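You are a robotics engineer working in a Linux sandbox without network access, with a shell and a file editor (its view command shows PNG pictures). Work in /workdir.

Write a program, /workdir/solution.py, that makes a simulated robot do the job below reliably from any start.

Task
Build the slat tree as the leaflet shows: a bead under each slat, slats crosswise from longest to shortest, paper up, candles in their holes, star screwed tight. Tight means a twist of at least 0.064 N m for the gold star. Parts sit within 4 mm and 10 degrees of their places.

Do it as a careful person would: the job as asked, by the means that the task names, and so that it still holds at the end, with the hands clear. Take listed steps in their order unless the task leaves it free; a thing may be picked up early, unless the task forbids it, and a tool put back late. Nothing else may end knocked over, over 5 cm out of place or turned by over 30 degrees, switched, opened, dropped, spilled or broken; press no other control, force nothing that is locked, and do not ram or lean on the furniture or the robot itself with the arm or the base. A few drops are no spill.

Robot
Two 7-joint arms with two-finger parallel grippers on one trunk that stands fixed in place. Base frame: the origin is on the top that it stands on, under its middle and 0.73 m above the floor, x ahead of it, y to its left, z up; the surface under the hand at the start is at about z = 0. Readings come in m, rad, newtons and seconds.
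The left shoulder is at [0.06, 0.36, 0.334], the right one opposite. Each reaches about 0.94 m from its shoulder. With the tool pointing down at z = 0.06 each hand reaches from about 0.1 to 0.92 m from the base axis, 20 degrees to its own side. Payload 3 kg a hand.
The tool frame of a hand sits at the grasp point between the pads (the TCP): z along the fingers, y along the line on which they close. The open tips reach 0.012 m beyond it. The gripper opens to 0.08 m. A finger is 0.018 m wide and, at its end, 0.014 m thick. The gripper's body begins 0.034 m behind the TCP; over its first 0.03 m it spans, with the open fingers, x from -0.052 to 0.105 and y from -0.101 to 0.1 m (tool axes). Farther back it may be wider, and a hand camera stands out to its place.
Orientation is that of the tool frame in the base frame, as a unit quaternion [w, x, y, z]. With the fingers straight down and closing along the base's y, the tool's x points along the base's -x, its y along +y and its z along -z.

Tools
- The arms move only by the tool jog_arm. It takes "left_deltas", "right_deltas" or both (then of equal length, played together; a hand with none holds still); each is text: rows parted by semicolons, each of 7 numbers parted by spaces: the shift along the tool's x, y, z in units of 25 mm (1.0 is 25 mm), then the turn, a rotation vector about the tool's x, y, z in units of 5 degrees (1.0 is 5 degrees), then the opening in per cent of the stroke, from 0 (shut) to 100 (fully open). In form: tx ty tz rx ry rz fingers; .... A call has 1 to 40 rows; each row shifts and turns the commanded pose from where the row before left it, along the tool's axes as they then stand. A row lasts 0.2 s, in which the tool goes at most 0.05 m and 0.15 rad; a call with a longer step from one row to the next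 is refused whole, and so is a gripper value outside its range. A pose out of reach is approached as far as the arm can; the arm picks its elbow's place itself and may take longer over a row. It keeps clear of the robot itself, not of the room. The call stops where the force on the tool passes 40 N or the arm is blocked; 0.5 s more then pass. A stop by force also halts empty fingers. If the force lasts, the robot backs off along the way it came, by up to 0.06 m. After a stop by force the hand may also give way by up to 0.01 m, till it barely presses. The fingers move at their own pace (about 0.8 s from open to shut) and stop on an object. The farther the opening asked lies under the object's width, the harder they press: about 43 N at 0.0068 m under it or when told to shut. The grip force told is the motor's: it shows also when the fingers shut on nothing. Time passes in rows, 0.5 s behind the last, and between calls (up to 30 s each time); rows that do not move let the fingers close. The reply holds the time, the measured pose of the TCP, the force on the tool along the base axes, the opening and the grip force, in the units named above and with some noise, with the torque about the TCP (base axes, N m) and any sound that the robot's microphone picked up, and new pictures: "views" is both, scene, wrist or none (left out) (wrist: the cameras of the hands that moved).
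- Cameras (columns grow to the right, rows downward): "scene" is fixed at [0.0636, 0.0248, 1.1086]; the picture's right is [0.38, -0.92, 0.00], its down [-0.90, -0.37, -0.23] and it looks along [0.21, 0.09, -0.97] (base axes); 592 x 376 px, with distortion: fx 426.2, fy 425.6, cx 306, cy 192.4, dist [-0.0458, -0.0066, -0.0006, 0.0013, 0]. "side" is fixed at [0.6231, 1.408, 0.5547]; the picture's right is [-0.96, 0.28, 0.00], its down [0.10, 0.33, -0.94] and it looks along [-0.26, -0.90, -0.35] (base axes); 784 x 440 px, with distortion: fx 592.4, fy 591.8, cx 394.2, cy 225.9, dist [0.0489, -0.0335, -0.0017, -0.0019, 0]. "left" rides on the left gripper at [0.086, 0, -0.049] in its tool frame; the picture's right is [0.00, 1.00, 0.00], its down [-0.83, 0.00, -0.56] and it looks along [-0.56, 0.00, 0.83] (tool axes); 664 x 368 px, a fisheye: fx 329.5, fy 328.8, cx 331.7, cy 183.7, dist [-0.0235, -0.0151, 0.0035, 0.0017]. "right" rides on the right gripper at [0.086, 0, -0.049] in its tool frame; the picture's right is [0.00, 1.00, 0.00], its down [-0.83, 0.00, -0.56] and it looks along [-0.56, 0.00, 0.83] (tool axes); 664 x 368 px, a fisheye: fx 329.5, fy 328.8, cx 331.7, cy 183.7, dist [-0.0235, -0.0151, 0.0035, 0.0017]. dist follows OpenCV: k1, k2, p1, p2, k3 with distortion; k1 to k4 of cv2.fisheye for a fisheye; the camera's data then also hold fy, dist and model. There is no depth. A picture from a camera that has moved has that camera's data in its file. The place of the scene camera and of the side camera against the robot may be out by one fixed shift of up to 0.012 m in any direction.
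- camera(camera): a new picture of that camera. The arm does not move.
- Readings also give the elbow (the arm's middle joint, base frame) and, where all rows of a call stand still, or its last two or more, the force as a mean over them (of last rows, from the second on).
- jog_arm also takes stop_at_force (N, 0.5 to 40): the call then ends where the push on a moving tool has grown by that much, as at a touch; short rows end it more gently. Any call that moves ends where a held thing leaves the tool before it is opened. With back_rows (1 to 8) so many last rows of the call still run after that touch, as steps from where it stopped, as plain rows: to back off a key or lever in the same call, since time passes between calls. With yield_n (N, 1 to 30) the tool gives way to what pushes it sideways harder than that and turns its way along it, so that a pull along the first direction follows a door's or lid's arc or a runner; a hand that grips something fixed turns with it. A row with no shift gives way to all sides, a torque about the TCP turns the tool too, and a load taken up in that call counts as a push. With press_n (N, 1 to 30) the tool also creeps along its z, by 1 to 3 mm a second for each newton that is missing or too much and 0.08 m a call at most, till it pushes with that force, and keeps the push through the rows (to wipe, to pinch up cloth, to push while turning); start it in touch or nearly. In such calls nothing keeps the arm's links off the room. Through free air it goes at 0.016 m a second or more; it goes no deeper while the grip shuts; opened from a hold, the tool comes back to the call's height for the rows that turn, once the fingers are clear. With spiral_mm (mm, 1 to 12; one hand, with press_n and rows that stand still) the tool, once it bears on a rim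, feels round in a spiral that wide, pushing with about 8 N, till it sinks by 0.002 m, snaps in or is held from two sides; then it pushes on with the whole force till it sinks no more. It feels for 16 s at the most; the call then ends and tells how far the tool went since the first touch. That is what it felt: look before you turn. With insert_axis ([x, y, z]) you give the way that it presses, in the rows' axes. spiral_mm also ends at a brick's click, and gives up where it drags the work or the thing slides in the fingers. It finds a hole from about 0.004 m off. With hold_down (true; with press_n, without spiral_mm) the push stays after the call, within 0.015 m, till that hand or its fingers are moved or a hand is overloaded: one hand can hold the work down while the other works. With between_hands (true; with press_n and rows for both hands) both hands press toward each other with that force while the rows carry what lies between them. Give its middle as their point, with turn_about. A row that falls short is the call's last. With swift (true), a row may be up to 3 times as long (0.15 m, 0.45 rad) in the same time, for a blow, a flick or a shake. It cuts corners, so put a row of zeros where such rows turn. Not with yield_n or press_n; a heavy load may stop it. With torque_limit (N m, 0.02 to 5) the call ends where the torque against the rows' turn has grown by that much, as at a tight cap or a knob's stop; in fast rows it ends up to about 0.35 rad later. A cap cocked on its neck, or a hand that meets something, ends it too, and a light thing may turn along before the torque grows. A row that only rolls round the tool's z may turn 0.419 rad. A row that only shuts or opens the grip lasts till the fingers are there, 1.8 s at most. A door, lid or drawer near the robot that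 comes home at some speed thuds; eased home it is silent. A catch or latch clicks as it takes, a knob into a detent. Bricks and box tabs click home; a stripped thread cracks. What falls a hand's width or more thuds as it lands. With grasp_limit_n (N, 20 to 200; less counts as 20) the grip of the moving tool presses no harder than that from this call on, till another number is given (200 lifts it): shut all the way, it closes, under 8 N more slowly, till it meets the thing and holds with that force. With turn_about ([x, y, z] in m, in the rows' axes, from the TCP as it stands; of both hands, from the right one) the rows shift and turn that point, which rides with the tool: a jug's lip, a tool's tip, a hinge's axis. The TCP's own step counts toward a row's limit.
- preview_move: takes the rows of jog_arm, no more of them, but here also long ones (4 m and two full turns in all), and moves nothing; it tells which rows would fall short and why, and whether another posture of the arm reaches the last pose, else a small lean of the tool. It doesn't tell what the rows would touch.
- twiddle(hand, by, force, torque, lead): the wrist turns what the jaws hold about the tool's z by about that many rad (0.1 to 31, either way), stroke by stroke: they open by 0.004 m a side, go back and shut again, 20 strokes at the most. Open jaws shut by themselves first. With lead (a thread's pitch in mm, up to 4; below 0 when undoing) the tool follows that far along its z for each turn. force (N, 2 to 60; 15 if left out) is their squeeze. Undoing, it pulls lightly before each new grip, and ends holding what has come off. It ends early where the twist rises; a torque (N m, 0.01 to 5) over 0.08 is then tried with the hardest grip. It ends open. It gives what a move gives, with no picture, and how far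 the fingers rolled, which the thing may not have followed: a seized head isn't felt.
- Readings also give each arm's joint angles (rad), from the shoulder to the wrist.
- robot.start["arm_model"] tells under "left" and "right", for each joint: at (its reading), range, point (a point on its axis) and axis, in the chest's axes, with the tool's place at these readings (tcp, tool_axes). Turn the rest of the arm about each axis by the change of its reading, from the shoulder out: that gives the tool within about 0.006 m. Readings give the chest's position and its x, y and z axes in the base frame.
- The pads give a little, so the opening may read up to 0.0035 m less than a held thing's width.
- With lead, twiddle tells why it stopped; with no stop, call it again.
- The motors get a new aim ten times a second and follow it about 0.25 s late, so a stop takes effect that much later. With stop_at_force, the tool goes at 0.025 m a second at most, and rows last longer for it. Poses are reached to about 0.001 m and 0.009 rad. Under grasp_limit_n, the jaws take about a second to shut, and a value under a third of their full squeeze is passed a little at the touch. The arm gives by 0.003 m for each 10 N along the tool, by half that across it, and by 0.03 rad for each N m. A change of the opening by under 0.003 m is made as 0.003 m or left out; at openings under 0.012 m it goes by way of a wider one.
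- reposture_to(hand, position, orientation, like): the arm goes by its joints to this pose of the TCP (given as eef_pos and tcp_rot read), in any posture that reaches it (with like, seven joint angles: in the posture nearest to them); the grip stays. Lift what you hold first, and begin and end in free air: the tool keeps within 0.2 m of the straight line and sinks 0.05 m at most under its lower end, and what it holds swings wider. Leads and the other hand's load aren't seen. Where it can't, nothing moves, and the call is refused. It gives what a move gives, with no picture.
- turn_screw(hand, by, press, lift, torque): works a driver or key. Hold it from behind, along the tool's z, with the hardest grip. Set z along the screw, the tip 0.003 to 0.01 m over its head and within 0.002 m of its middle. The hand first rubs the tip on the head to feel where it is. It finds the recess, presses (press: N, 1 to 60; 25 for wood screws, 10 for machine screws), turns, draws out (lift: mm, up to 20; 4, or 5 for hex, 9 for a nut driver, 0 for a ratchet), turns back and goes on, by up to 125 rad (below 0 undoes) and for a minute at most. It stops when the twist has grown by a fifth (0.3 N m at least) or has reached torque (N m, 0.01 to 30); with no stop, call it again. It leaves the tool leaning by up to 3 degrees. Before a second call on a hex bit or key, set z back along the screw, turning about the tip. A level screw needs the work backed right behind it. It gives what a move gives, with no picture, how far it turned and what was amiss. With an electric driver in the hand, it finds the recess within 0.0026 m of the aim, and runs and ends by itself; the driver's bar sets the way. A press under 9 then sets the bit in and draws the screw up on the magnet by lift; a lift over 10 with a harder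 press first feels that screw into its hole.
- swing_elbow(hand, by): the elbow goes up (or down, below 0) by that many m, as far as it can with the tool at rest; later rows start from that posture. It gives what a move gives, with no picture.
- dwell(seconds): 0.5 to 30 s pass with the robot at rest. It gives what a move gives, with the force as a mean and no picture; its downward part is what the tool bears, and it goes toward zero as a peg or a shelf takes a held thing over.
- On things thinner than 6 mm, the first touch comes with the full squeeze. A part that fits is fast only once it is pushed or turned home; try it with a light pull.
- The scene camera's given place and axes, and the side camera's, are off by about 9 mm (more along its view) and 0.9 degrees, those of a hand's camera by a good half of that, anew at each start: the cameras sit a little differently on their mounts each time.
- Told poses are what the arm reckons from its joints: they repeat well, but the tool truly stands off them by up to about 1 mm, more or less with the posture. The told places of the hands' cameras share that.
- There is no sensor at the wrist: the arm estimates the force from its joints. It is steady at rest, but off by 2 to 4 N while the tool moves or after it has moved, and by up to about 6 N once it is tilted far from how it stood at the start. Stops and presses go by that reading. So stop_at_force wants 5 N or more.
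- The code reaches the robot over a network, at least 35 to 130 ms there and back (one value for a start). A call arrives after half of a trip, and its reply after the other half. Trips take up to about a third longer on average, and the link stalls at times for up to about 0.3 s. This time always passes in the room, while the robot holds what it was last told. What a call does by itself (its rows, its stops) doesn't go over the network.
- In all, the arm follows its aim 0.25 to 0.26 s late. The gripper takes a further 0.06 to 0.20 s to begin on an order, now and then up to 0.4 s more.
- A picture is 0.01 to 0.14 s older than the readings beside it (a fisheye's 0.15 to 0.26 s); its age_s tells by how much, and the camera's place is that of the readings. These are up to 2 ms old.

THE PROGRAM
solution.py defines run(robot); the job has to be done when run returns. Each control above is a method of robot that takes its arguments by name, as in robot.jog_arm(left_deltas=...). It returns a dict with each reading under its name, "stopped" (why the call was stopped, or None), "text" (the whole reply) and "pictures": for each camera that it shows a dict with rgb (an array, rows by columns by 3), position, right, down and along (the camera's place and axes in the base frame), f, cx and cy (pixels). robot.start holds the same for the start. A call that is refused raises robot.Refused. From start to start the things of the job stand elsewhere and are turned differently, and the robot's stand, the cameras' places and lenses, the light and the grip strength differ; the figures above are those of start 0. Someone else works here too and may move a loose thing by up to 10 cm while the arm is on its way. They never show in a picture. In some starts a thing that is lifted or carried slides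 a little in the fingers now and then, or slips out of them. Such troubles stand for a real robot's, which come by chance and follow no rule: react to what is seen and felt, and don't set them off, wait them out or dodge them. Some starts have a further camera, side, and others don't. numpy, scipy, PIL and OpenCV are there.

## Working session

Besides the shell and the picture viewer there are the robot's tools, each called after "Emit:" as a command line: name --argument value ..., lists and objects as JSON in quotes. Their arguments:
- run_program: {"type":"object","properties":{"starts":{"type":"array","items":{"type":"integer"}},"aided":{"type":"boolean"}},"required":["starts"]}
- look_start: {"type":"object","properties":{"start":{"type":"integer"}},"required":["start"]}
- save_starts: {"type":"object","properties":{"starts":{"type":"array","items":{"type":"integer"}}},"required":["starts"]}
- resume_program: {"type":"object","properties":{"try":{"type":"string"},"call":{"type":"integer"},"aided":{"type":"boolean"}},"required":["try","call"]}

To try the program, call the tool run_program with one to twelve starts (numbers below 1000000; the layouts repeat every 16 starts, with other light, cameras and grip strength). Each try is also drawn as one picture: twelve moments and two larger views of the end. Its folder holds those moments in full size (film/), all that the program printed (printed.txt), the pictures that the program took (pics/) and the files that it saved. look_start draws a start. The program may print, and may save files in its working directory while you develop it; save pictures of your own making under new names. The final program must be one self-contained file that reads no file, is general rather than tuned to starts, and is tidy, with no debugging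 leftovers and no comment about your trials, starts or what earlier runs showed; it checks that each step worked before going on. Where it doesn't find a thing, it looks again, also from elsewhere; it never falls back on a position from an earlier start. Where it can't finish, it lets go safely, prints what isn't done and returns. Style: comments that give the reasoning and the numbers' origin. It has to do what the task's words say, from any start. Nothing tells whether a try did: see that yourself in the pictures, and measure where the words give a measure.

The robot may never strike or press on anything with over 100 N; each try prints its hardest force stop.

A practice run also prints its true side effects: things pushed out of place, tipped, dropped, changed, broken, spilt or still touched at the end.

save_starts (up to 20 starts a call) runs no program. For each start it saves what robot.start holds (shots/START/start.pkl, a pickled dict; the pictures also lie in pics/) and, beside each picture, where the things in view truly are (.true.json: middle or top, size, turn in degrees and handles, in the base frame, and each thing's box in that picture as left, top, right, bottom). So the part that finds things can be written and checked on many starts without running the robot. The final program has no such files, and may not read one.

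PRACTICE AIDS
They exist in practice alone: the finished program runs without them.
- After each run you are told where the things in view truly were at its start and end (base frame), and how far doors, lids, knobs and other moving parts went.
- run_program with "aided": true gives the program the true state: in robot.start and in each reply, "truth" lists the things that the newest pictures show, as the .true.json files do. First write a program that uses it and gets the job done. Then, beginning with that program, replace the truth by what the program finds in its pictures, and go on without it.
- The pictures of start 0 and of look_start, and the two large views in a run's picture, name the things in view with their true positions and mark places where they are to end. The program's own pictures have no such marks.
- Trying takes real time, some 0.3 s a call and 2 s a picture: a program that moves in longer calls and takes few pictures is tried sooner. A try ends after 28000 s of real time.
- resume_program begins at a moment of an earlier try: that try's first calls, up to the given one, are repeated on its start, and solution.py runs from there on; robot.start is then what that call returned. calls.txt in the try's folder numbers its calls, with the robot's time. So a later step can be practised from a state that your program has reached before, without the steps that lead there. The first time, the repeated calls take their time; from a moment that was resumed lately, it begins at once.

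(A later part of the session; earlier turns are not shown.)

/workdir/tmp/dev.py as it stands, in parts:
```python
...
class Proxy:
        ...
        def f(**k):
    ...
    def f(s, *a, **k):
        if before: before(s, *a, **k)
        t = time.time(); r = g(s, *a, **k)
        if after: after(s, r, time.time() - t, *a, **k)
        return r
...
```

Emit:
run_program --starts '[0,17,51]' --aided true

```text
start 0: the program ran to its end; ended at 287 s after 133 calls; force stops 0; side effects: none; picture: runs/028_start0/film.png
truly, at the start (base frame, m): red spacer bead middle [0.317, 0.059, 0.017], turned -56.0 degrees; longest tree slat middle [0.374, 0.5, 0.015], turned -90.0 degrees; red spacer bead middle [0.173, 0.044, 0.012], turned 54.0 degrees; extra long tree slat middle [0.173, 0.491, 0.013], turned 82.0 degrees; red spacer bead middle [0.389, 0.136, 0.017], turned 84.0 degrees; long tree slat middle [0.439, 0.49, 0.015], turned -90.0 degrees; red spacer bead middle [0.175, 0.149, 0.013], turned -88.0 degrees; medium tree slat middle [0.322, 0.551, 0.015], turned -97.0 degrees; red spacer bead middle [0.25, -0.069, 0.017], turned -70.0 degrees; short tree slat middle [0.265, -0.199, 0.015], turned 127.0 degrees; red spacer bead middle [0.48, 0.111, 0.017], turned -25.0 degrees; shortest tree slat middle [0.53, 0.531, 0.015], turned 132.0 degrees; wooden peg candle middle [0.404, 0.07, 0.034], turned -90.0 degrees; wooden peg candle middle [0.404, 0.028, 0.034], turned -90.0 degrees; wooden peg candle middle [0.404, -0.014, 0.034], turned -90.0 degrees; wooden peg candle middle [0.404, -0.056, 0.034], turned -90.0 degrees
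truly, at the end (base frame, m): red spacer bead middle [0.317, 0.059, 0.017], turned -56.0 degrees; longest tree slat middle [0.359, 0.23, 0.066], turned -90.0 degrees; red spacer bead middle [0.173, 0.044, 0.012], turned 54.0 degrees; extra long tree slat middle [0.173, 0.491, 0.013], turned 82.0 degrees; red spacer bead middle [0.359, 0.23, 0.052], turned 104.0 degrees; long tree slat middle [0.439, 0.49, 0.015], turned -90.0 degrees; red spacer bead middle [0.175, 0.149, 0.013], turned -88.0 degrees; medium tree slat middle [0.322, 0.551, 0.015], turned -97.0 degrees; red spacer bead middle [0.25, -0.069, 0.017], turned -70.0 degrees; short tree slat middle [0.265, -0.199, 0.015], turned 127.0 degrees; red spacer bead middle [0.359, 0.23, 0.079], turned -26.0 degrees; shortest tree slat middle [0.53, 0.531, 0.015], turned 132.0 degrees; wooden peg candle middle [0.404, 0.07, 0.034], turned -90.0 degrees; wooden peg candle middle [0.404, 0.028, 0.034], turned -90.0 degrees; wooden peg candle middle [0.404, -0.014, 0.034], turned -90.0 degrees; wooden peg candle middle [0.404, -0.056, 0.034], turned -90.0 degrees
Looking again: no free way for the right arm
Looking again: no free way for the right arm
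Looking again: no free way for the right arm
Looking again: no free way for the right arm
Looking again: no free way for the right arm
Looking again: no free way for the right arm
Not done: 9 beads and slats aren't on the rod; 6 candles aren't in their holes; the star isn't screwed tight

start 17: the program ran to its end; ended at 1097 s after 600 calls; force stops 0; side effects: none; picture: runs/028_start17/film.png
truly, at the start (base frame, m): red spacer bead middle [0.339, -0.104, 0.017], turned -111.0 degrees; longest tree slat middle [0.374, 0.55, 0.015], turned -90.0 degrees; red spacer bead middle [0.446, -0.081, 0.017], turned 14.0 degrees; extra long tree slat middle [0.23, 0.497, 0.015], turned -85.0 degrees; red spacer bead middle [0.258, -0.166, 0.014], turned -37.0 degrees; long tree slat middle [0.439, 0.54, 0.015], turned -90.0 degrees; red spacer bead middle [0.209, -0.006, 0.017], turned -136.0 degrees; medium tree slat middle [0.309, 0.52, 0.015], turned -90.0 degrees; red spacer bead middle [0.206, 0.085, 0.017], turned 97.0 degrees; short tree slat middle [0.478, 0.159, 0.015], turned 64.0 degrees; red spacer bead middle [0.284, 0.086, 0.017], turned -31.0 degrees; shortest tree slat middle [0.572, 0.535, 0.015], turned -158.0 degrees; wooden peg candle middle [0.404, 0.12, 0.034], turned -90.0 degrees; wooden peg candle middle [0.404, 0.078, 0.034], turned -90.0 degrees; wooden peg candle middle [0.404, 0.036, 0.034], turned -90.0 degrees; wooden peg candle middle [0.404, -0.006, 0.034], turned -90.0 degrees
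truly, at the end (base frame, m): red spacer bead middle [0.358, 0.28, 0.16], turned 133.0 degrees; longest tree slat middle [0.359, 0.28, 0.066], turned -90.0 degrees; red spacer bead middle [0.359, 0.28, 0.133], turned 99.0 degrees; extra long tree slat middle [0.359, 0.28, 0.093], turned -180.0 degrees; red spacer bead middle [0.359, 0.28, 0.187], turned -61.0 degrees; long tree slat middle [0.359, 0.28, 0.119], turned -90.0 degrees; red spacer bead middle [0.359, 0.281, 0.106], turned 141.0 degrees; medium tree slat middle [0.359, 0.28, 0.146], turned -180.0 degrees; red spacer bead middle [0.359, 0.281, 0.079], turned 39.0 degrees; short tree slat middle [0.359, 0.28, 0.173], turned -91.0 degrees; red spacer bead middle [0.358, 0.28, 0.052], turned -45.0 degrees; shortest tree slat middle [0.572, 0.535, 0.015], turned -158.0 degrees; wooden peg candle middle [0.35, 0.021, 0.034], turned -99.0 degrees; wooden peg candle middle [0.404, 0.078, 0.034], turned -90.0 degrees; wooden peg candle middle [0.404, 0.036, 0.034], turned -90.0 degrees; wooden peg candle middle [0.404, -0.006, 0.034], turned -90.0 degrees
Looking again: there is no room to lay the 110 mm slat down
Looking again: the bead met the rod's end
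Looking again: the bead met the rod's end
Looking again: the 80 mm slat is out of both hands' reach
Looking again: the 80 mm slat is out of both hands' reach
Looking again: the 80 mm slat is out of both hands' reach
Looking again: the 80 mm slat is out of both hands' reach
Looking again: the 80 mm slat is out of both hands' reach
Looking again: the 80 mm slat is out of both hands' reach
Not done: 1 beads and slats aren't on the rod; 6 candles aren't in their holes; the star isn't screwed tight

start 51: the program ran to its end; ended at 154 s after 88 calls; force stops 2, the hardest at 90 N; side effects: none; picture: runs/028_start51/film.png
truly, at the start (base frame, m): red spacer bead middle [0.194, -0.149, 0.017], turned 105.0 degrees; longest tree slat middle [0.374, 0.25, 0.015], turned -90.0 degrees; red spacer bead middle [0.203, -0.087, 0.017], turned -46.0 degrees; extra long tree slat middle [0.254, 0.196, 0.015], turned 93.0 degrees; red spacer bead middle [0.511, -0.409, 0.017], turned -21.0 degrees; long tree slat middle [0.439, 0.24, 0.015], turned -90.0 degrees; red spacer bead middle [0.424, -0.452, 0.017], turned 129.0 degrees; medium tree slat middle [0.133, 0.181, 0.006], turned 91.0 degrees; red spacer bead middle [0.543, -0.287, 0.017], turned 101.0 degrees; short tree slat middle [0.456, -0.186, 0.015], turned -88.0 degrees; red spacer bead middle [0.245, -0.414, 0.017], turned -178.0 degrees; shortest tree slat middle [0.513, 0.268, 0.015], turned 126.0 degrees; wooden peg candle middle [0.404, -0.18, 0.034], turned -90.0 degrees; wooden peg candle middle [0.404, -0.222, 0.034], turned -90.0 degrees; wooden peg candle middle [0.404, -0.264, 0.034], turned -90.0 degrees; wooden peg candle middle [0.404, -0.306, 0.034], turned -90.0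 degrees
truly, at the end (base frame, m): red spacer bead middle [0.194, -0.149, 0.017], turned 105.0 degrees; longest tree slat middle [0.374, 0.25, 0.015], turned -90.0 degrees; red spacer bead middle [0.203, -0.087, 0.017], turned -46.0 degrees; extra long tree slat middle [0.254, 0.196, 0.015], turned 93.0 degrees; red spacer bead middle [0.511, -0.409, 0.017], turned -21.0 degrees; long tree slat middle [0.439, 0.24, 0.015], turned -90.0 degrees; red spacer bead middle [0.424, -0.452, 0.017], turned 129.0 degrees; medium tree slat middle [0.133, 0.181, 0.006], turned 91.0 degrees; red spacer bead middle [0.543, -0.287, 0.017], turned 101.0 degrees; short tree slat middle [0.456, -0.186, 0.015], turned -88.0 degrees; red spacer bead middle [0.245, -0.414, 0.017], turned -178.0 degrees; shortest tree slat middle [0.513, 0.268, 0.015], turned 126.0 degrees; wooden peg candle middle [0.404, -0.18, 0.034], turned -90.0 degrees; wooden peg candle middle [0.404, -0.222, 0.034], turned -90.0 degrees; wooden peg candle middle [0.404, -0.264, 0.034], turned -90.0 degrees; wooden peg candle middle [0.404, -0.306, 0.034], turned -90.0 degrees
Looking again: the left arm was stopped on its way: stopped (left hand): the arm was blocked; the commanded pose is now the measured one
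Looking again: the left arm was stopped on its way: stopped (left hand): the arm was blocked (hand on something outside); the commanded pose is now the measured one
Looking again: the left arm was stopped on its way: stopped (left hand): the force on the tool passed its limit at 89 N (the readings are from after the stop); the commanded pose is now the measured one
Looking again: the left arm was stopped on its way: stopped (left hand): the arm was blocked (hand on something outside); the commanded pose is now the measured one
Looking again: the left arm was stopped on its way: stopped (left hand): the arm was blocked; the commanded pose is now the measured one
Looking again: the left arm was stopped on its way: stopped (left hand): the force on the tool passed its limit at 90 N (the readings are from after the stop); the commanded pose is now the measured one
Not done: 12 beads and slats aren't on the rod; 6 candles aren't in their holes; the star isn't screwed tight
```

```bash
cd /workdir; grep -v "fit \|camera" runs/028_start51/log.txt | cut -c1-210 | sed -n 20,75p; ls runs/028_start51/film
```

```text
   #35 repo l t=59 [469.1 499.7 389.6] F [-0.5 -1.8  0. ] Tz -0.04 gap 79.9 STOP stopped (left hand): the arm was blocked (hand on something outside); the commanded pose is now the measured o 
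  TROUBLE the left arm was stopped on its way: stopped (left hand): the arm was blocked (hand on something outside); the commanded pose is now the measured one
   #36 repo l t=60 [353.8 180.  342.3] F [ 0.5 -0.9  0.2] Tz -0.11 gap 79.9  
   #39 repo l t=65 [317.8  87.3 329.8] F [ 0.3 -0.5  0.7] Tz -0.06 gap 79.9  
   #42 repo l t=73 [369.5 167.4 340.3] F [1.4 0.4 2.5] Tz -0.09 gap 79.9  
   #45 repo l t=78 [332.5 189.2 343. ] F [ 0.8 -2.2  0.4] Tz 0.01 gap 79.9  
   #48 repo l t=82 [470.4 494.4 391.8] F [ 0.9 -0.4 -0.4] Tz -0.04 gap 79.9 STOP stopped (left hand): the force on the tool passed its limit at 89 N (the readings are from after the stop); th 
  TROUBLE the left arm was stopped on its way: stopped (left hand): the force on the tool passed its limit at 89 N (the readings are from after the stop); the commanded pose is now the measured one
   #49 repo l t=84 [354.9 180.2 342.2] F [-0.2  0.5  0.3] Tz 0.05 gap 79.9  
   #52 repo l t=88 [317.8  86.9 329. ] F [-0.2 -0.6  2.4] Tz -0.06 gap 79.9  
   #55 repo l t=97 [369.6 167.9 340.6] F [ 1.1 -2.4  3.2] Tz -0.06 gap 79.9  
   #58 repo l t=102 [332.3 188.4 343.2] F [ 0.2 -2.2 -0.1] Tz 0.00 gap 79.9  
   #61 repo l t=106 [469.8 500.  389.5] F [-1.3 -0.1  1.2] Tz 0.06 gap 79.9 STOP stopped (left hand): the arm was blocked (hand on something outside); the commanded pose is now the measured o 
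  TROUBLE the left arm was stopped on its way: stopped (left hand): the arm was blocked (hand on something outside); the commanded pose is now the measured one
   #62 repo l t=108 [354.3 180.4 342.4] F [-0.3 -0.6 -0.1] Tz -0.14 gap 79.9  
   #65 repo l t=112 [317.9  87.4 328.8] F [ 1.1 -1.9 -0.3] Tz -0.09 gap 79.9  
   #68 repo l t=120 [369.  167.2 340.8] F [ 1.6 -1.7  3.4] Tz -0.06 gap 79.9  
   #71 repo l t=126 [332.5 189.3 343.4] F [-1.1 -3.2  0.2] Tz -0.05 gap 79.9  
   #74 repo l t=129 [469.  498.  391.6] F [-0.9 -2.5  1.5] Tz -0.11 gap 79.9 STOP stopped (left hand): the arm was blocked; the commanded pose is now the measured one 
  TROUBLE the left arm was stopped on its way: stopped (left hand): the arm was blocked; the commanded pose is now the measured one
   #75 repo l t=131 [354.5 180.4 342.5] F [ 0.  -1.6 -0.3] Tz -0.17 gap 79.9  
   #78 repo l t=136 [317.3  87.  329.3] F [ 0.3 -0.9  2.7] Tz -0.06 gap 79.9  
   #81 repo l t=144 [369.7 167.4 340.7] F [ 1.6 -1.6  3.1] Tz 0.08 gap 79.9  
   #84 repo l t=149 [332.7 188.7 342.6] F [-1.  -2.8  2.3] Tz -0.04 gap 79.9  
   #87 repo l t=153 [470.  494.1 392.4] F [-0.4 -1.8  1.3] Tz -0.07 gap 79.9 STOP stopped (left hand): the force on the tool passed its limit at 90 N (the readings are from after the stop); th 
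  TROUBLE the left arm was stopped on its way: stopped (left hand): the force on the tool passed its limit at 90 N (the readings are from after the stop); the commanded pose is now the measured one
   #88 repo l t=154 [468.8 496.6 391.9] F [-0.3 -0.3  1.2] Tz -0.02 gap 79.9 STOP stopped (left hand): the arm was blocked (hand on something outside); the commanded pose is now the measured o 
  TROUBLE the left arm was stopped on its way: stopped (left hand): the arm was blocked (hand on something outside); the commanded pose is now the measured one
END real 108 cpu 5 calls 88
00_0s.png
01_11s.png
02_26s.png
03_42s.png
04_55s.png
05_66s.png
06_78s.png
07_89s.png
08_102s.png
09_127s.png
10_144s.png
11_154s.png
```

View /workdir/runs/028_start51/film.png

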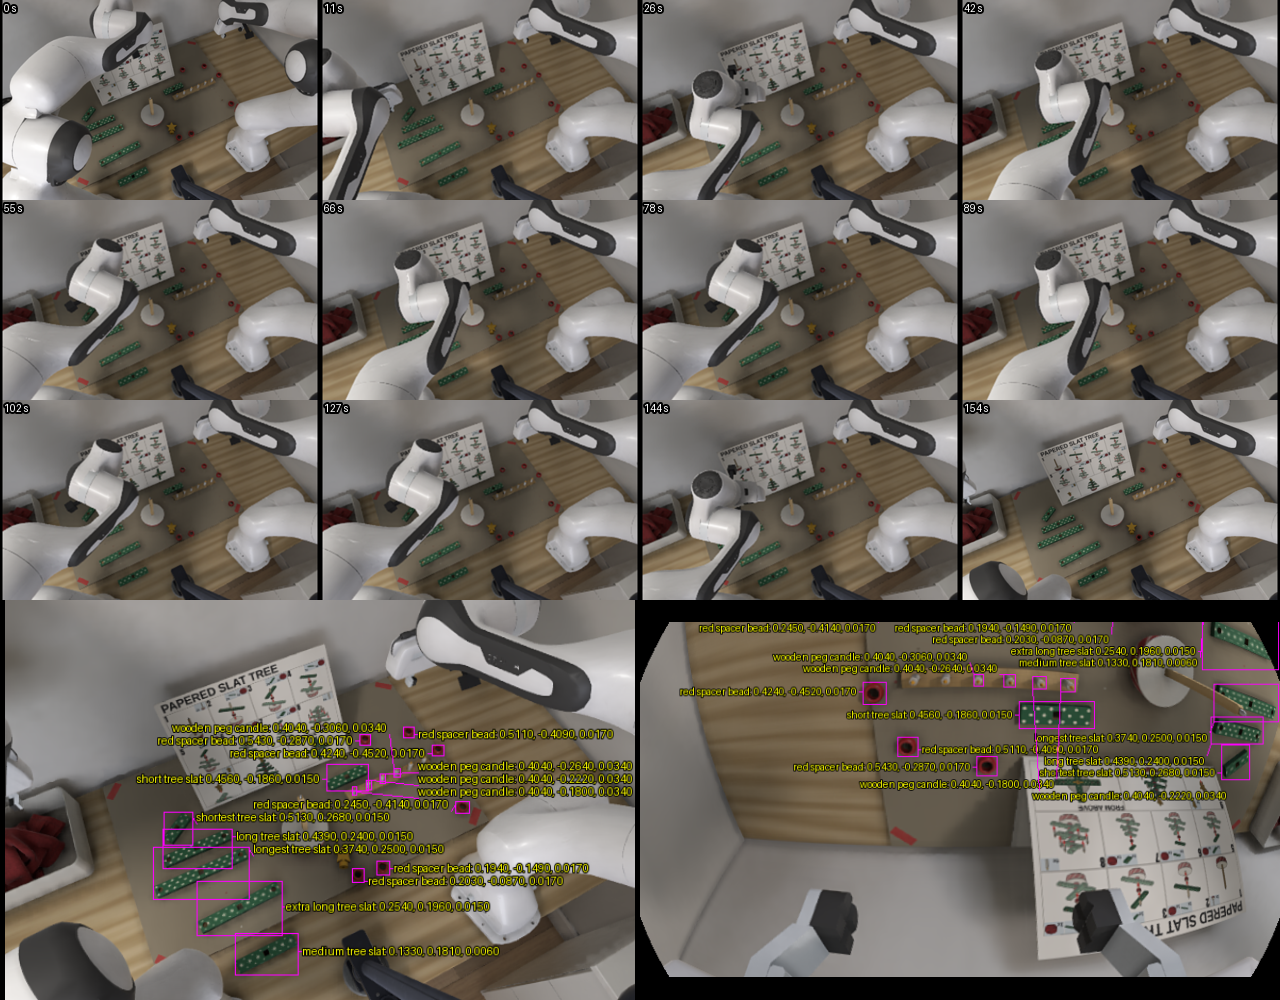

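```bash
cd /workdir && ls shots/3/pics shots/0/pics; ls shots/*/pics/*side.png | wc -l; cat tmp/g.py; python - <<'EOF'
import cv2,numpy as np,glob
F=sorted(glob.glob('/workdir/shots/*/pics/*scene.png'),key=lambda f:int(f.split('/')[3]))
ims=[cv2.putText(cv2.resize(cv2.imread(f),None,fx=.8,fy=.8),f.split('/')[3],(5,20),0,.7,(0,255,255),2) for f in F]
cv2.imwrite('/workdir/tmp/a.png',np.vstack([np.hstack(ims[i:i+4]) for i in range(0,16,4)]))
EOF
```

```text
shots/0/pics:
000_left.json
000_left.png
000_left.true.json
000_right.json
000_right.png
000_right.true.json
000_scene.json
000_scene.png
000_scene.true.json
000_side.json
000_side.png
000_side.true.json

shots/3/pics:
000_left.json
000_left.png
000_left.true.json
000_right.json
000_right.png
000_right.true.json
000_scene.json
000_scene.png
000_scene.true.json
000_side.json
000_side.png
000_side.true.json
16
import sys,cv2,numpy as np
# usage: g.py out cols scale rot180 files...
out,cols,sc,rot=sys.argv[1],int(sys.argv[2]),float(sys.argv[3]),int(sys.argv[4])
ims=[]
for f in sys.argv[5:]:
    im=cv2.imread(f)
    if rot: im=im[::-1,::-1]
    im=cv2.resize(im,None,fx=sc,fy=sc,interpolation=cv2.INTER_CUBIC if sc>=1 else cv2.INTER_AREA)
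    cv2.putText(im,f.split('/')[-1][:-4],(5,16),0,0.55,(0,255,255),1)
    ims.append(im)
h=max(i.shape[0] for i in ims);w=max(i.shape[1] for i in ims)
ims=[np.pad(i,((0,h-i.shape[0]),(0,w-i.shape[1]),(0,0))) for i in ims]
while len(ims)%cols: ims.append(np.zeros_like(ims[0]))
cv2.imwrite(out,np.vstack([np.hstack(ims[i:i+cols]) for i in range(0,len(ims),cols)]))
```

View /workdir/tmp/a.png

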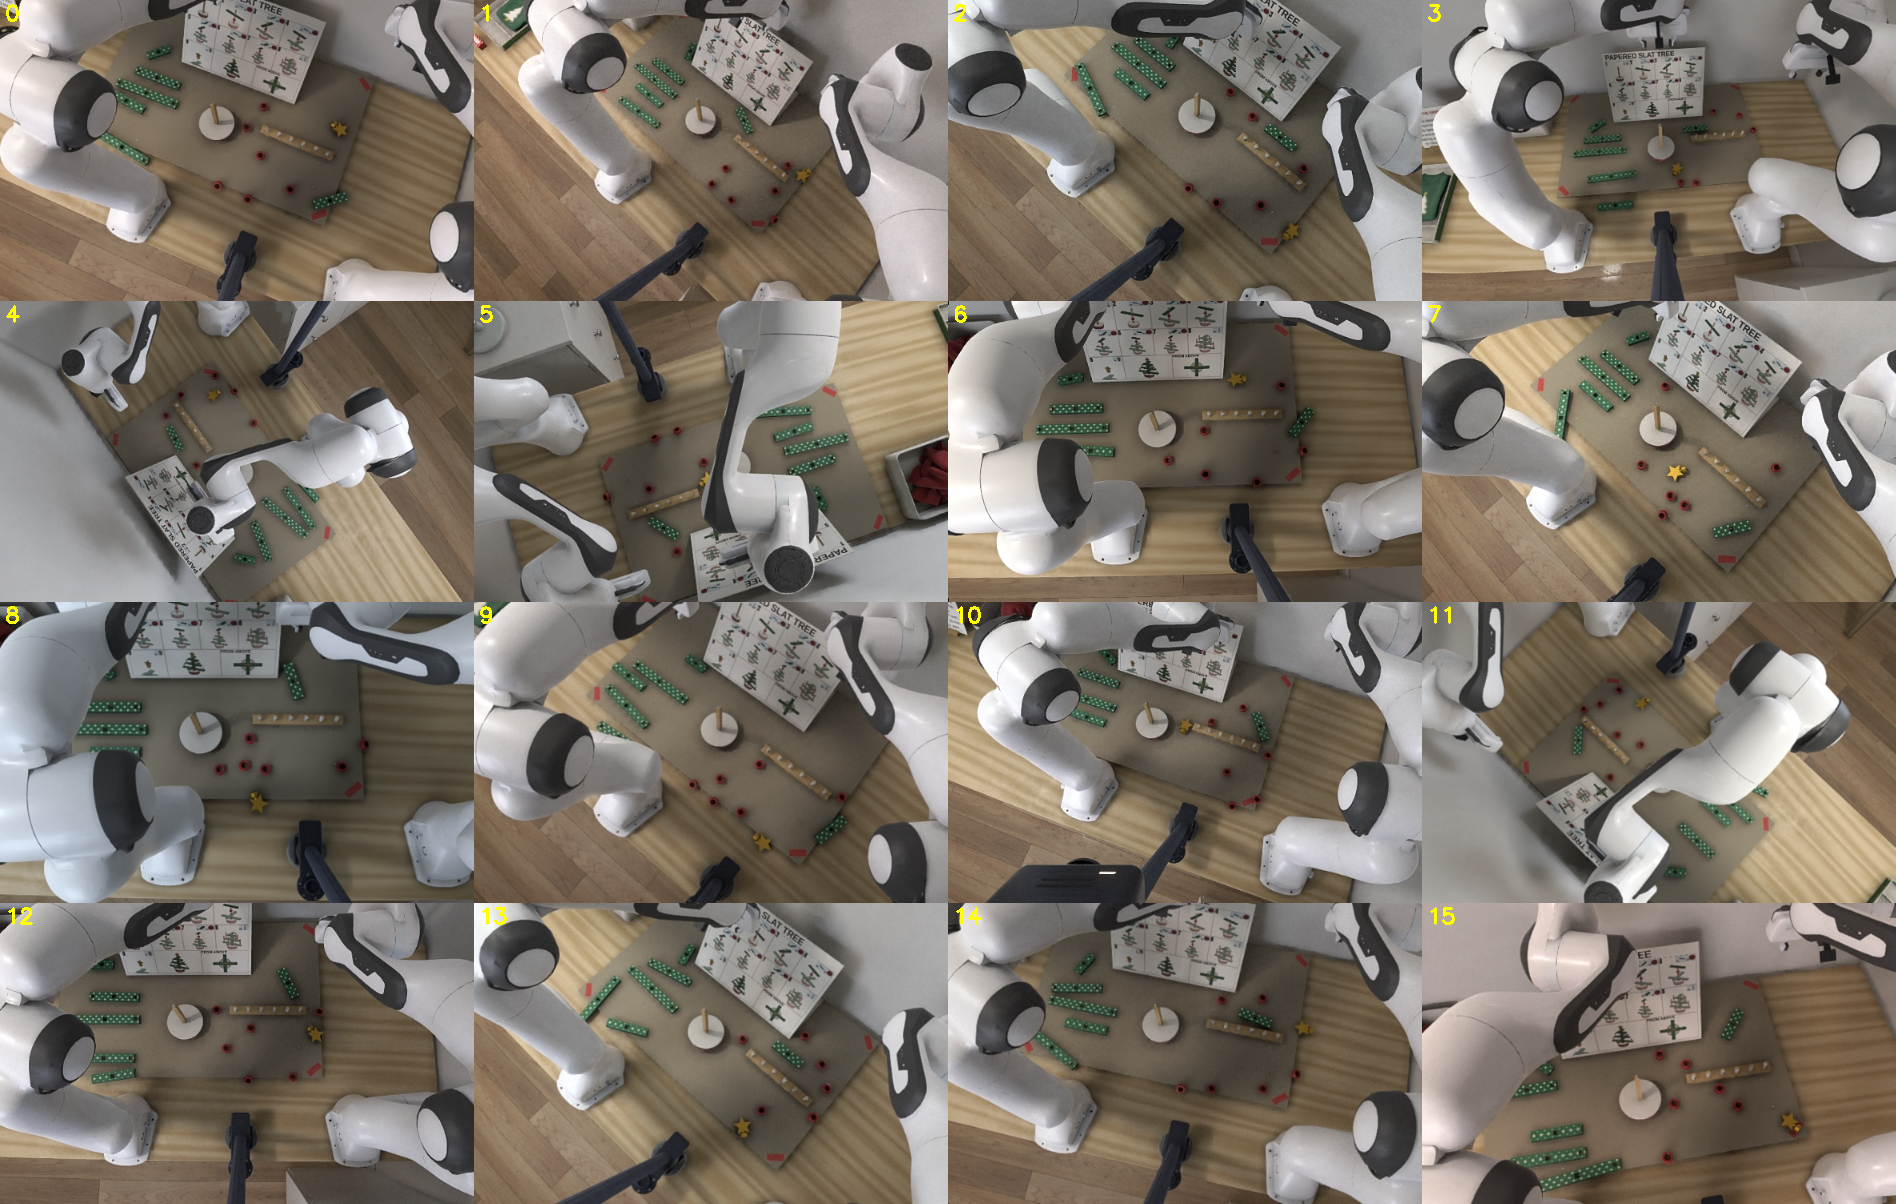

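```bash
cd /workdir && ls && wc -l src/*.py && cat build.sh
```

```text
build.sh
pics
runs
shots
solution.py
src
start0
tmp
   13 src/00_head.py
  128 src/10_geometry.py
  174 src/20_things.py
  246 src/30_vision.py
  112 src/40_arm.py
  284 src/50_motion.py
  297 src/60_scene.py
  171 src/70_fetch.py
  212 src/80_job.py
 1637 total
#!/bin/bash
# build.sh            -> final ; build.sh dev [STOP] [run call]
cd /workdir; cat src/*.py > solution.py
if [ "$1" = dev ]; then cat tmp/dev.py >> solution.py; echo "STOP = ${2:-99}" >> solution.py
 if [ -n "$3" ]; then echo "RESUME = ('$(basename runs/$3_*)', $4)" >> solution.py; else echo "RESUME = None" >> solution.py; fi; fi
python -c "import ast;ast.parse(open('solution.py').read())"
```

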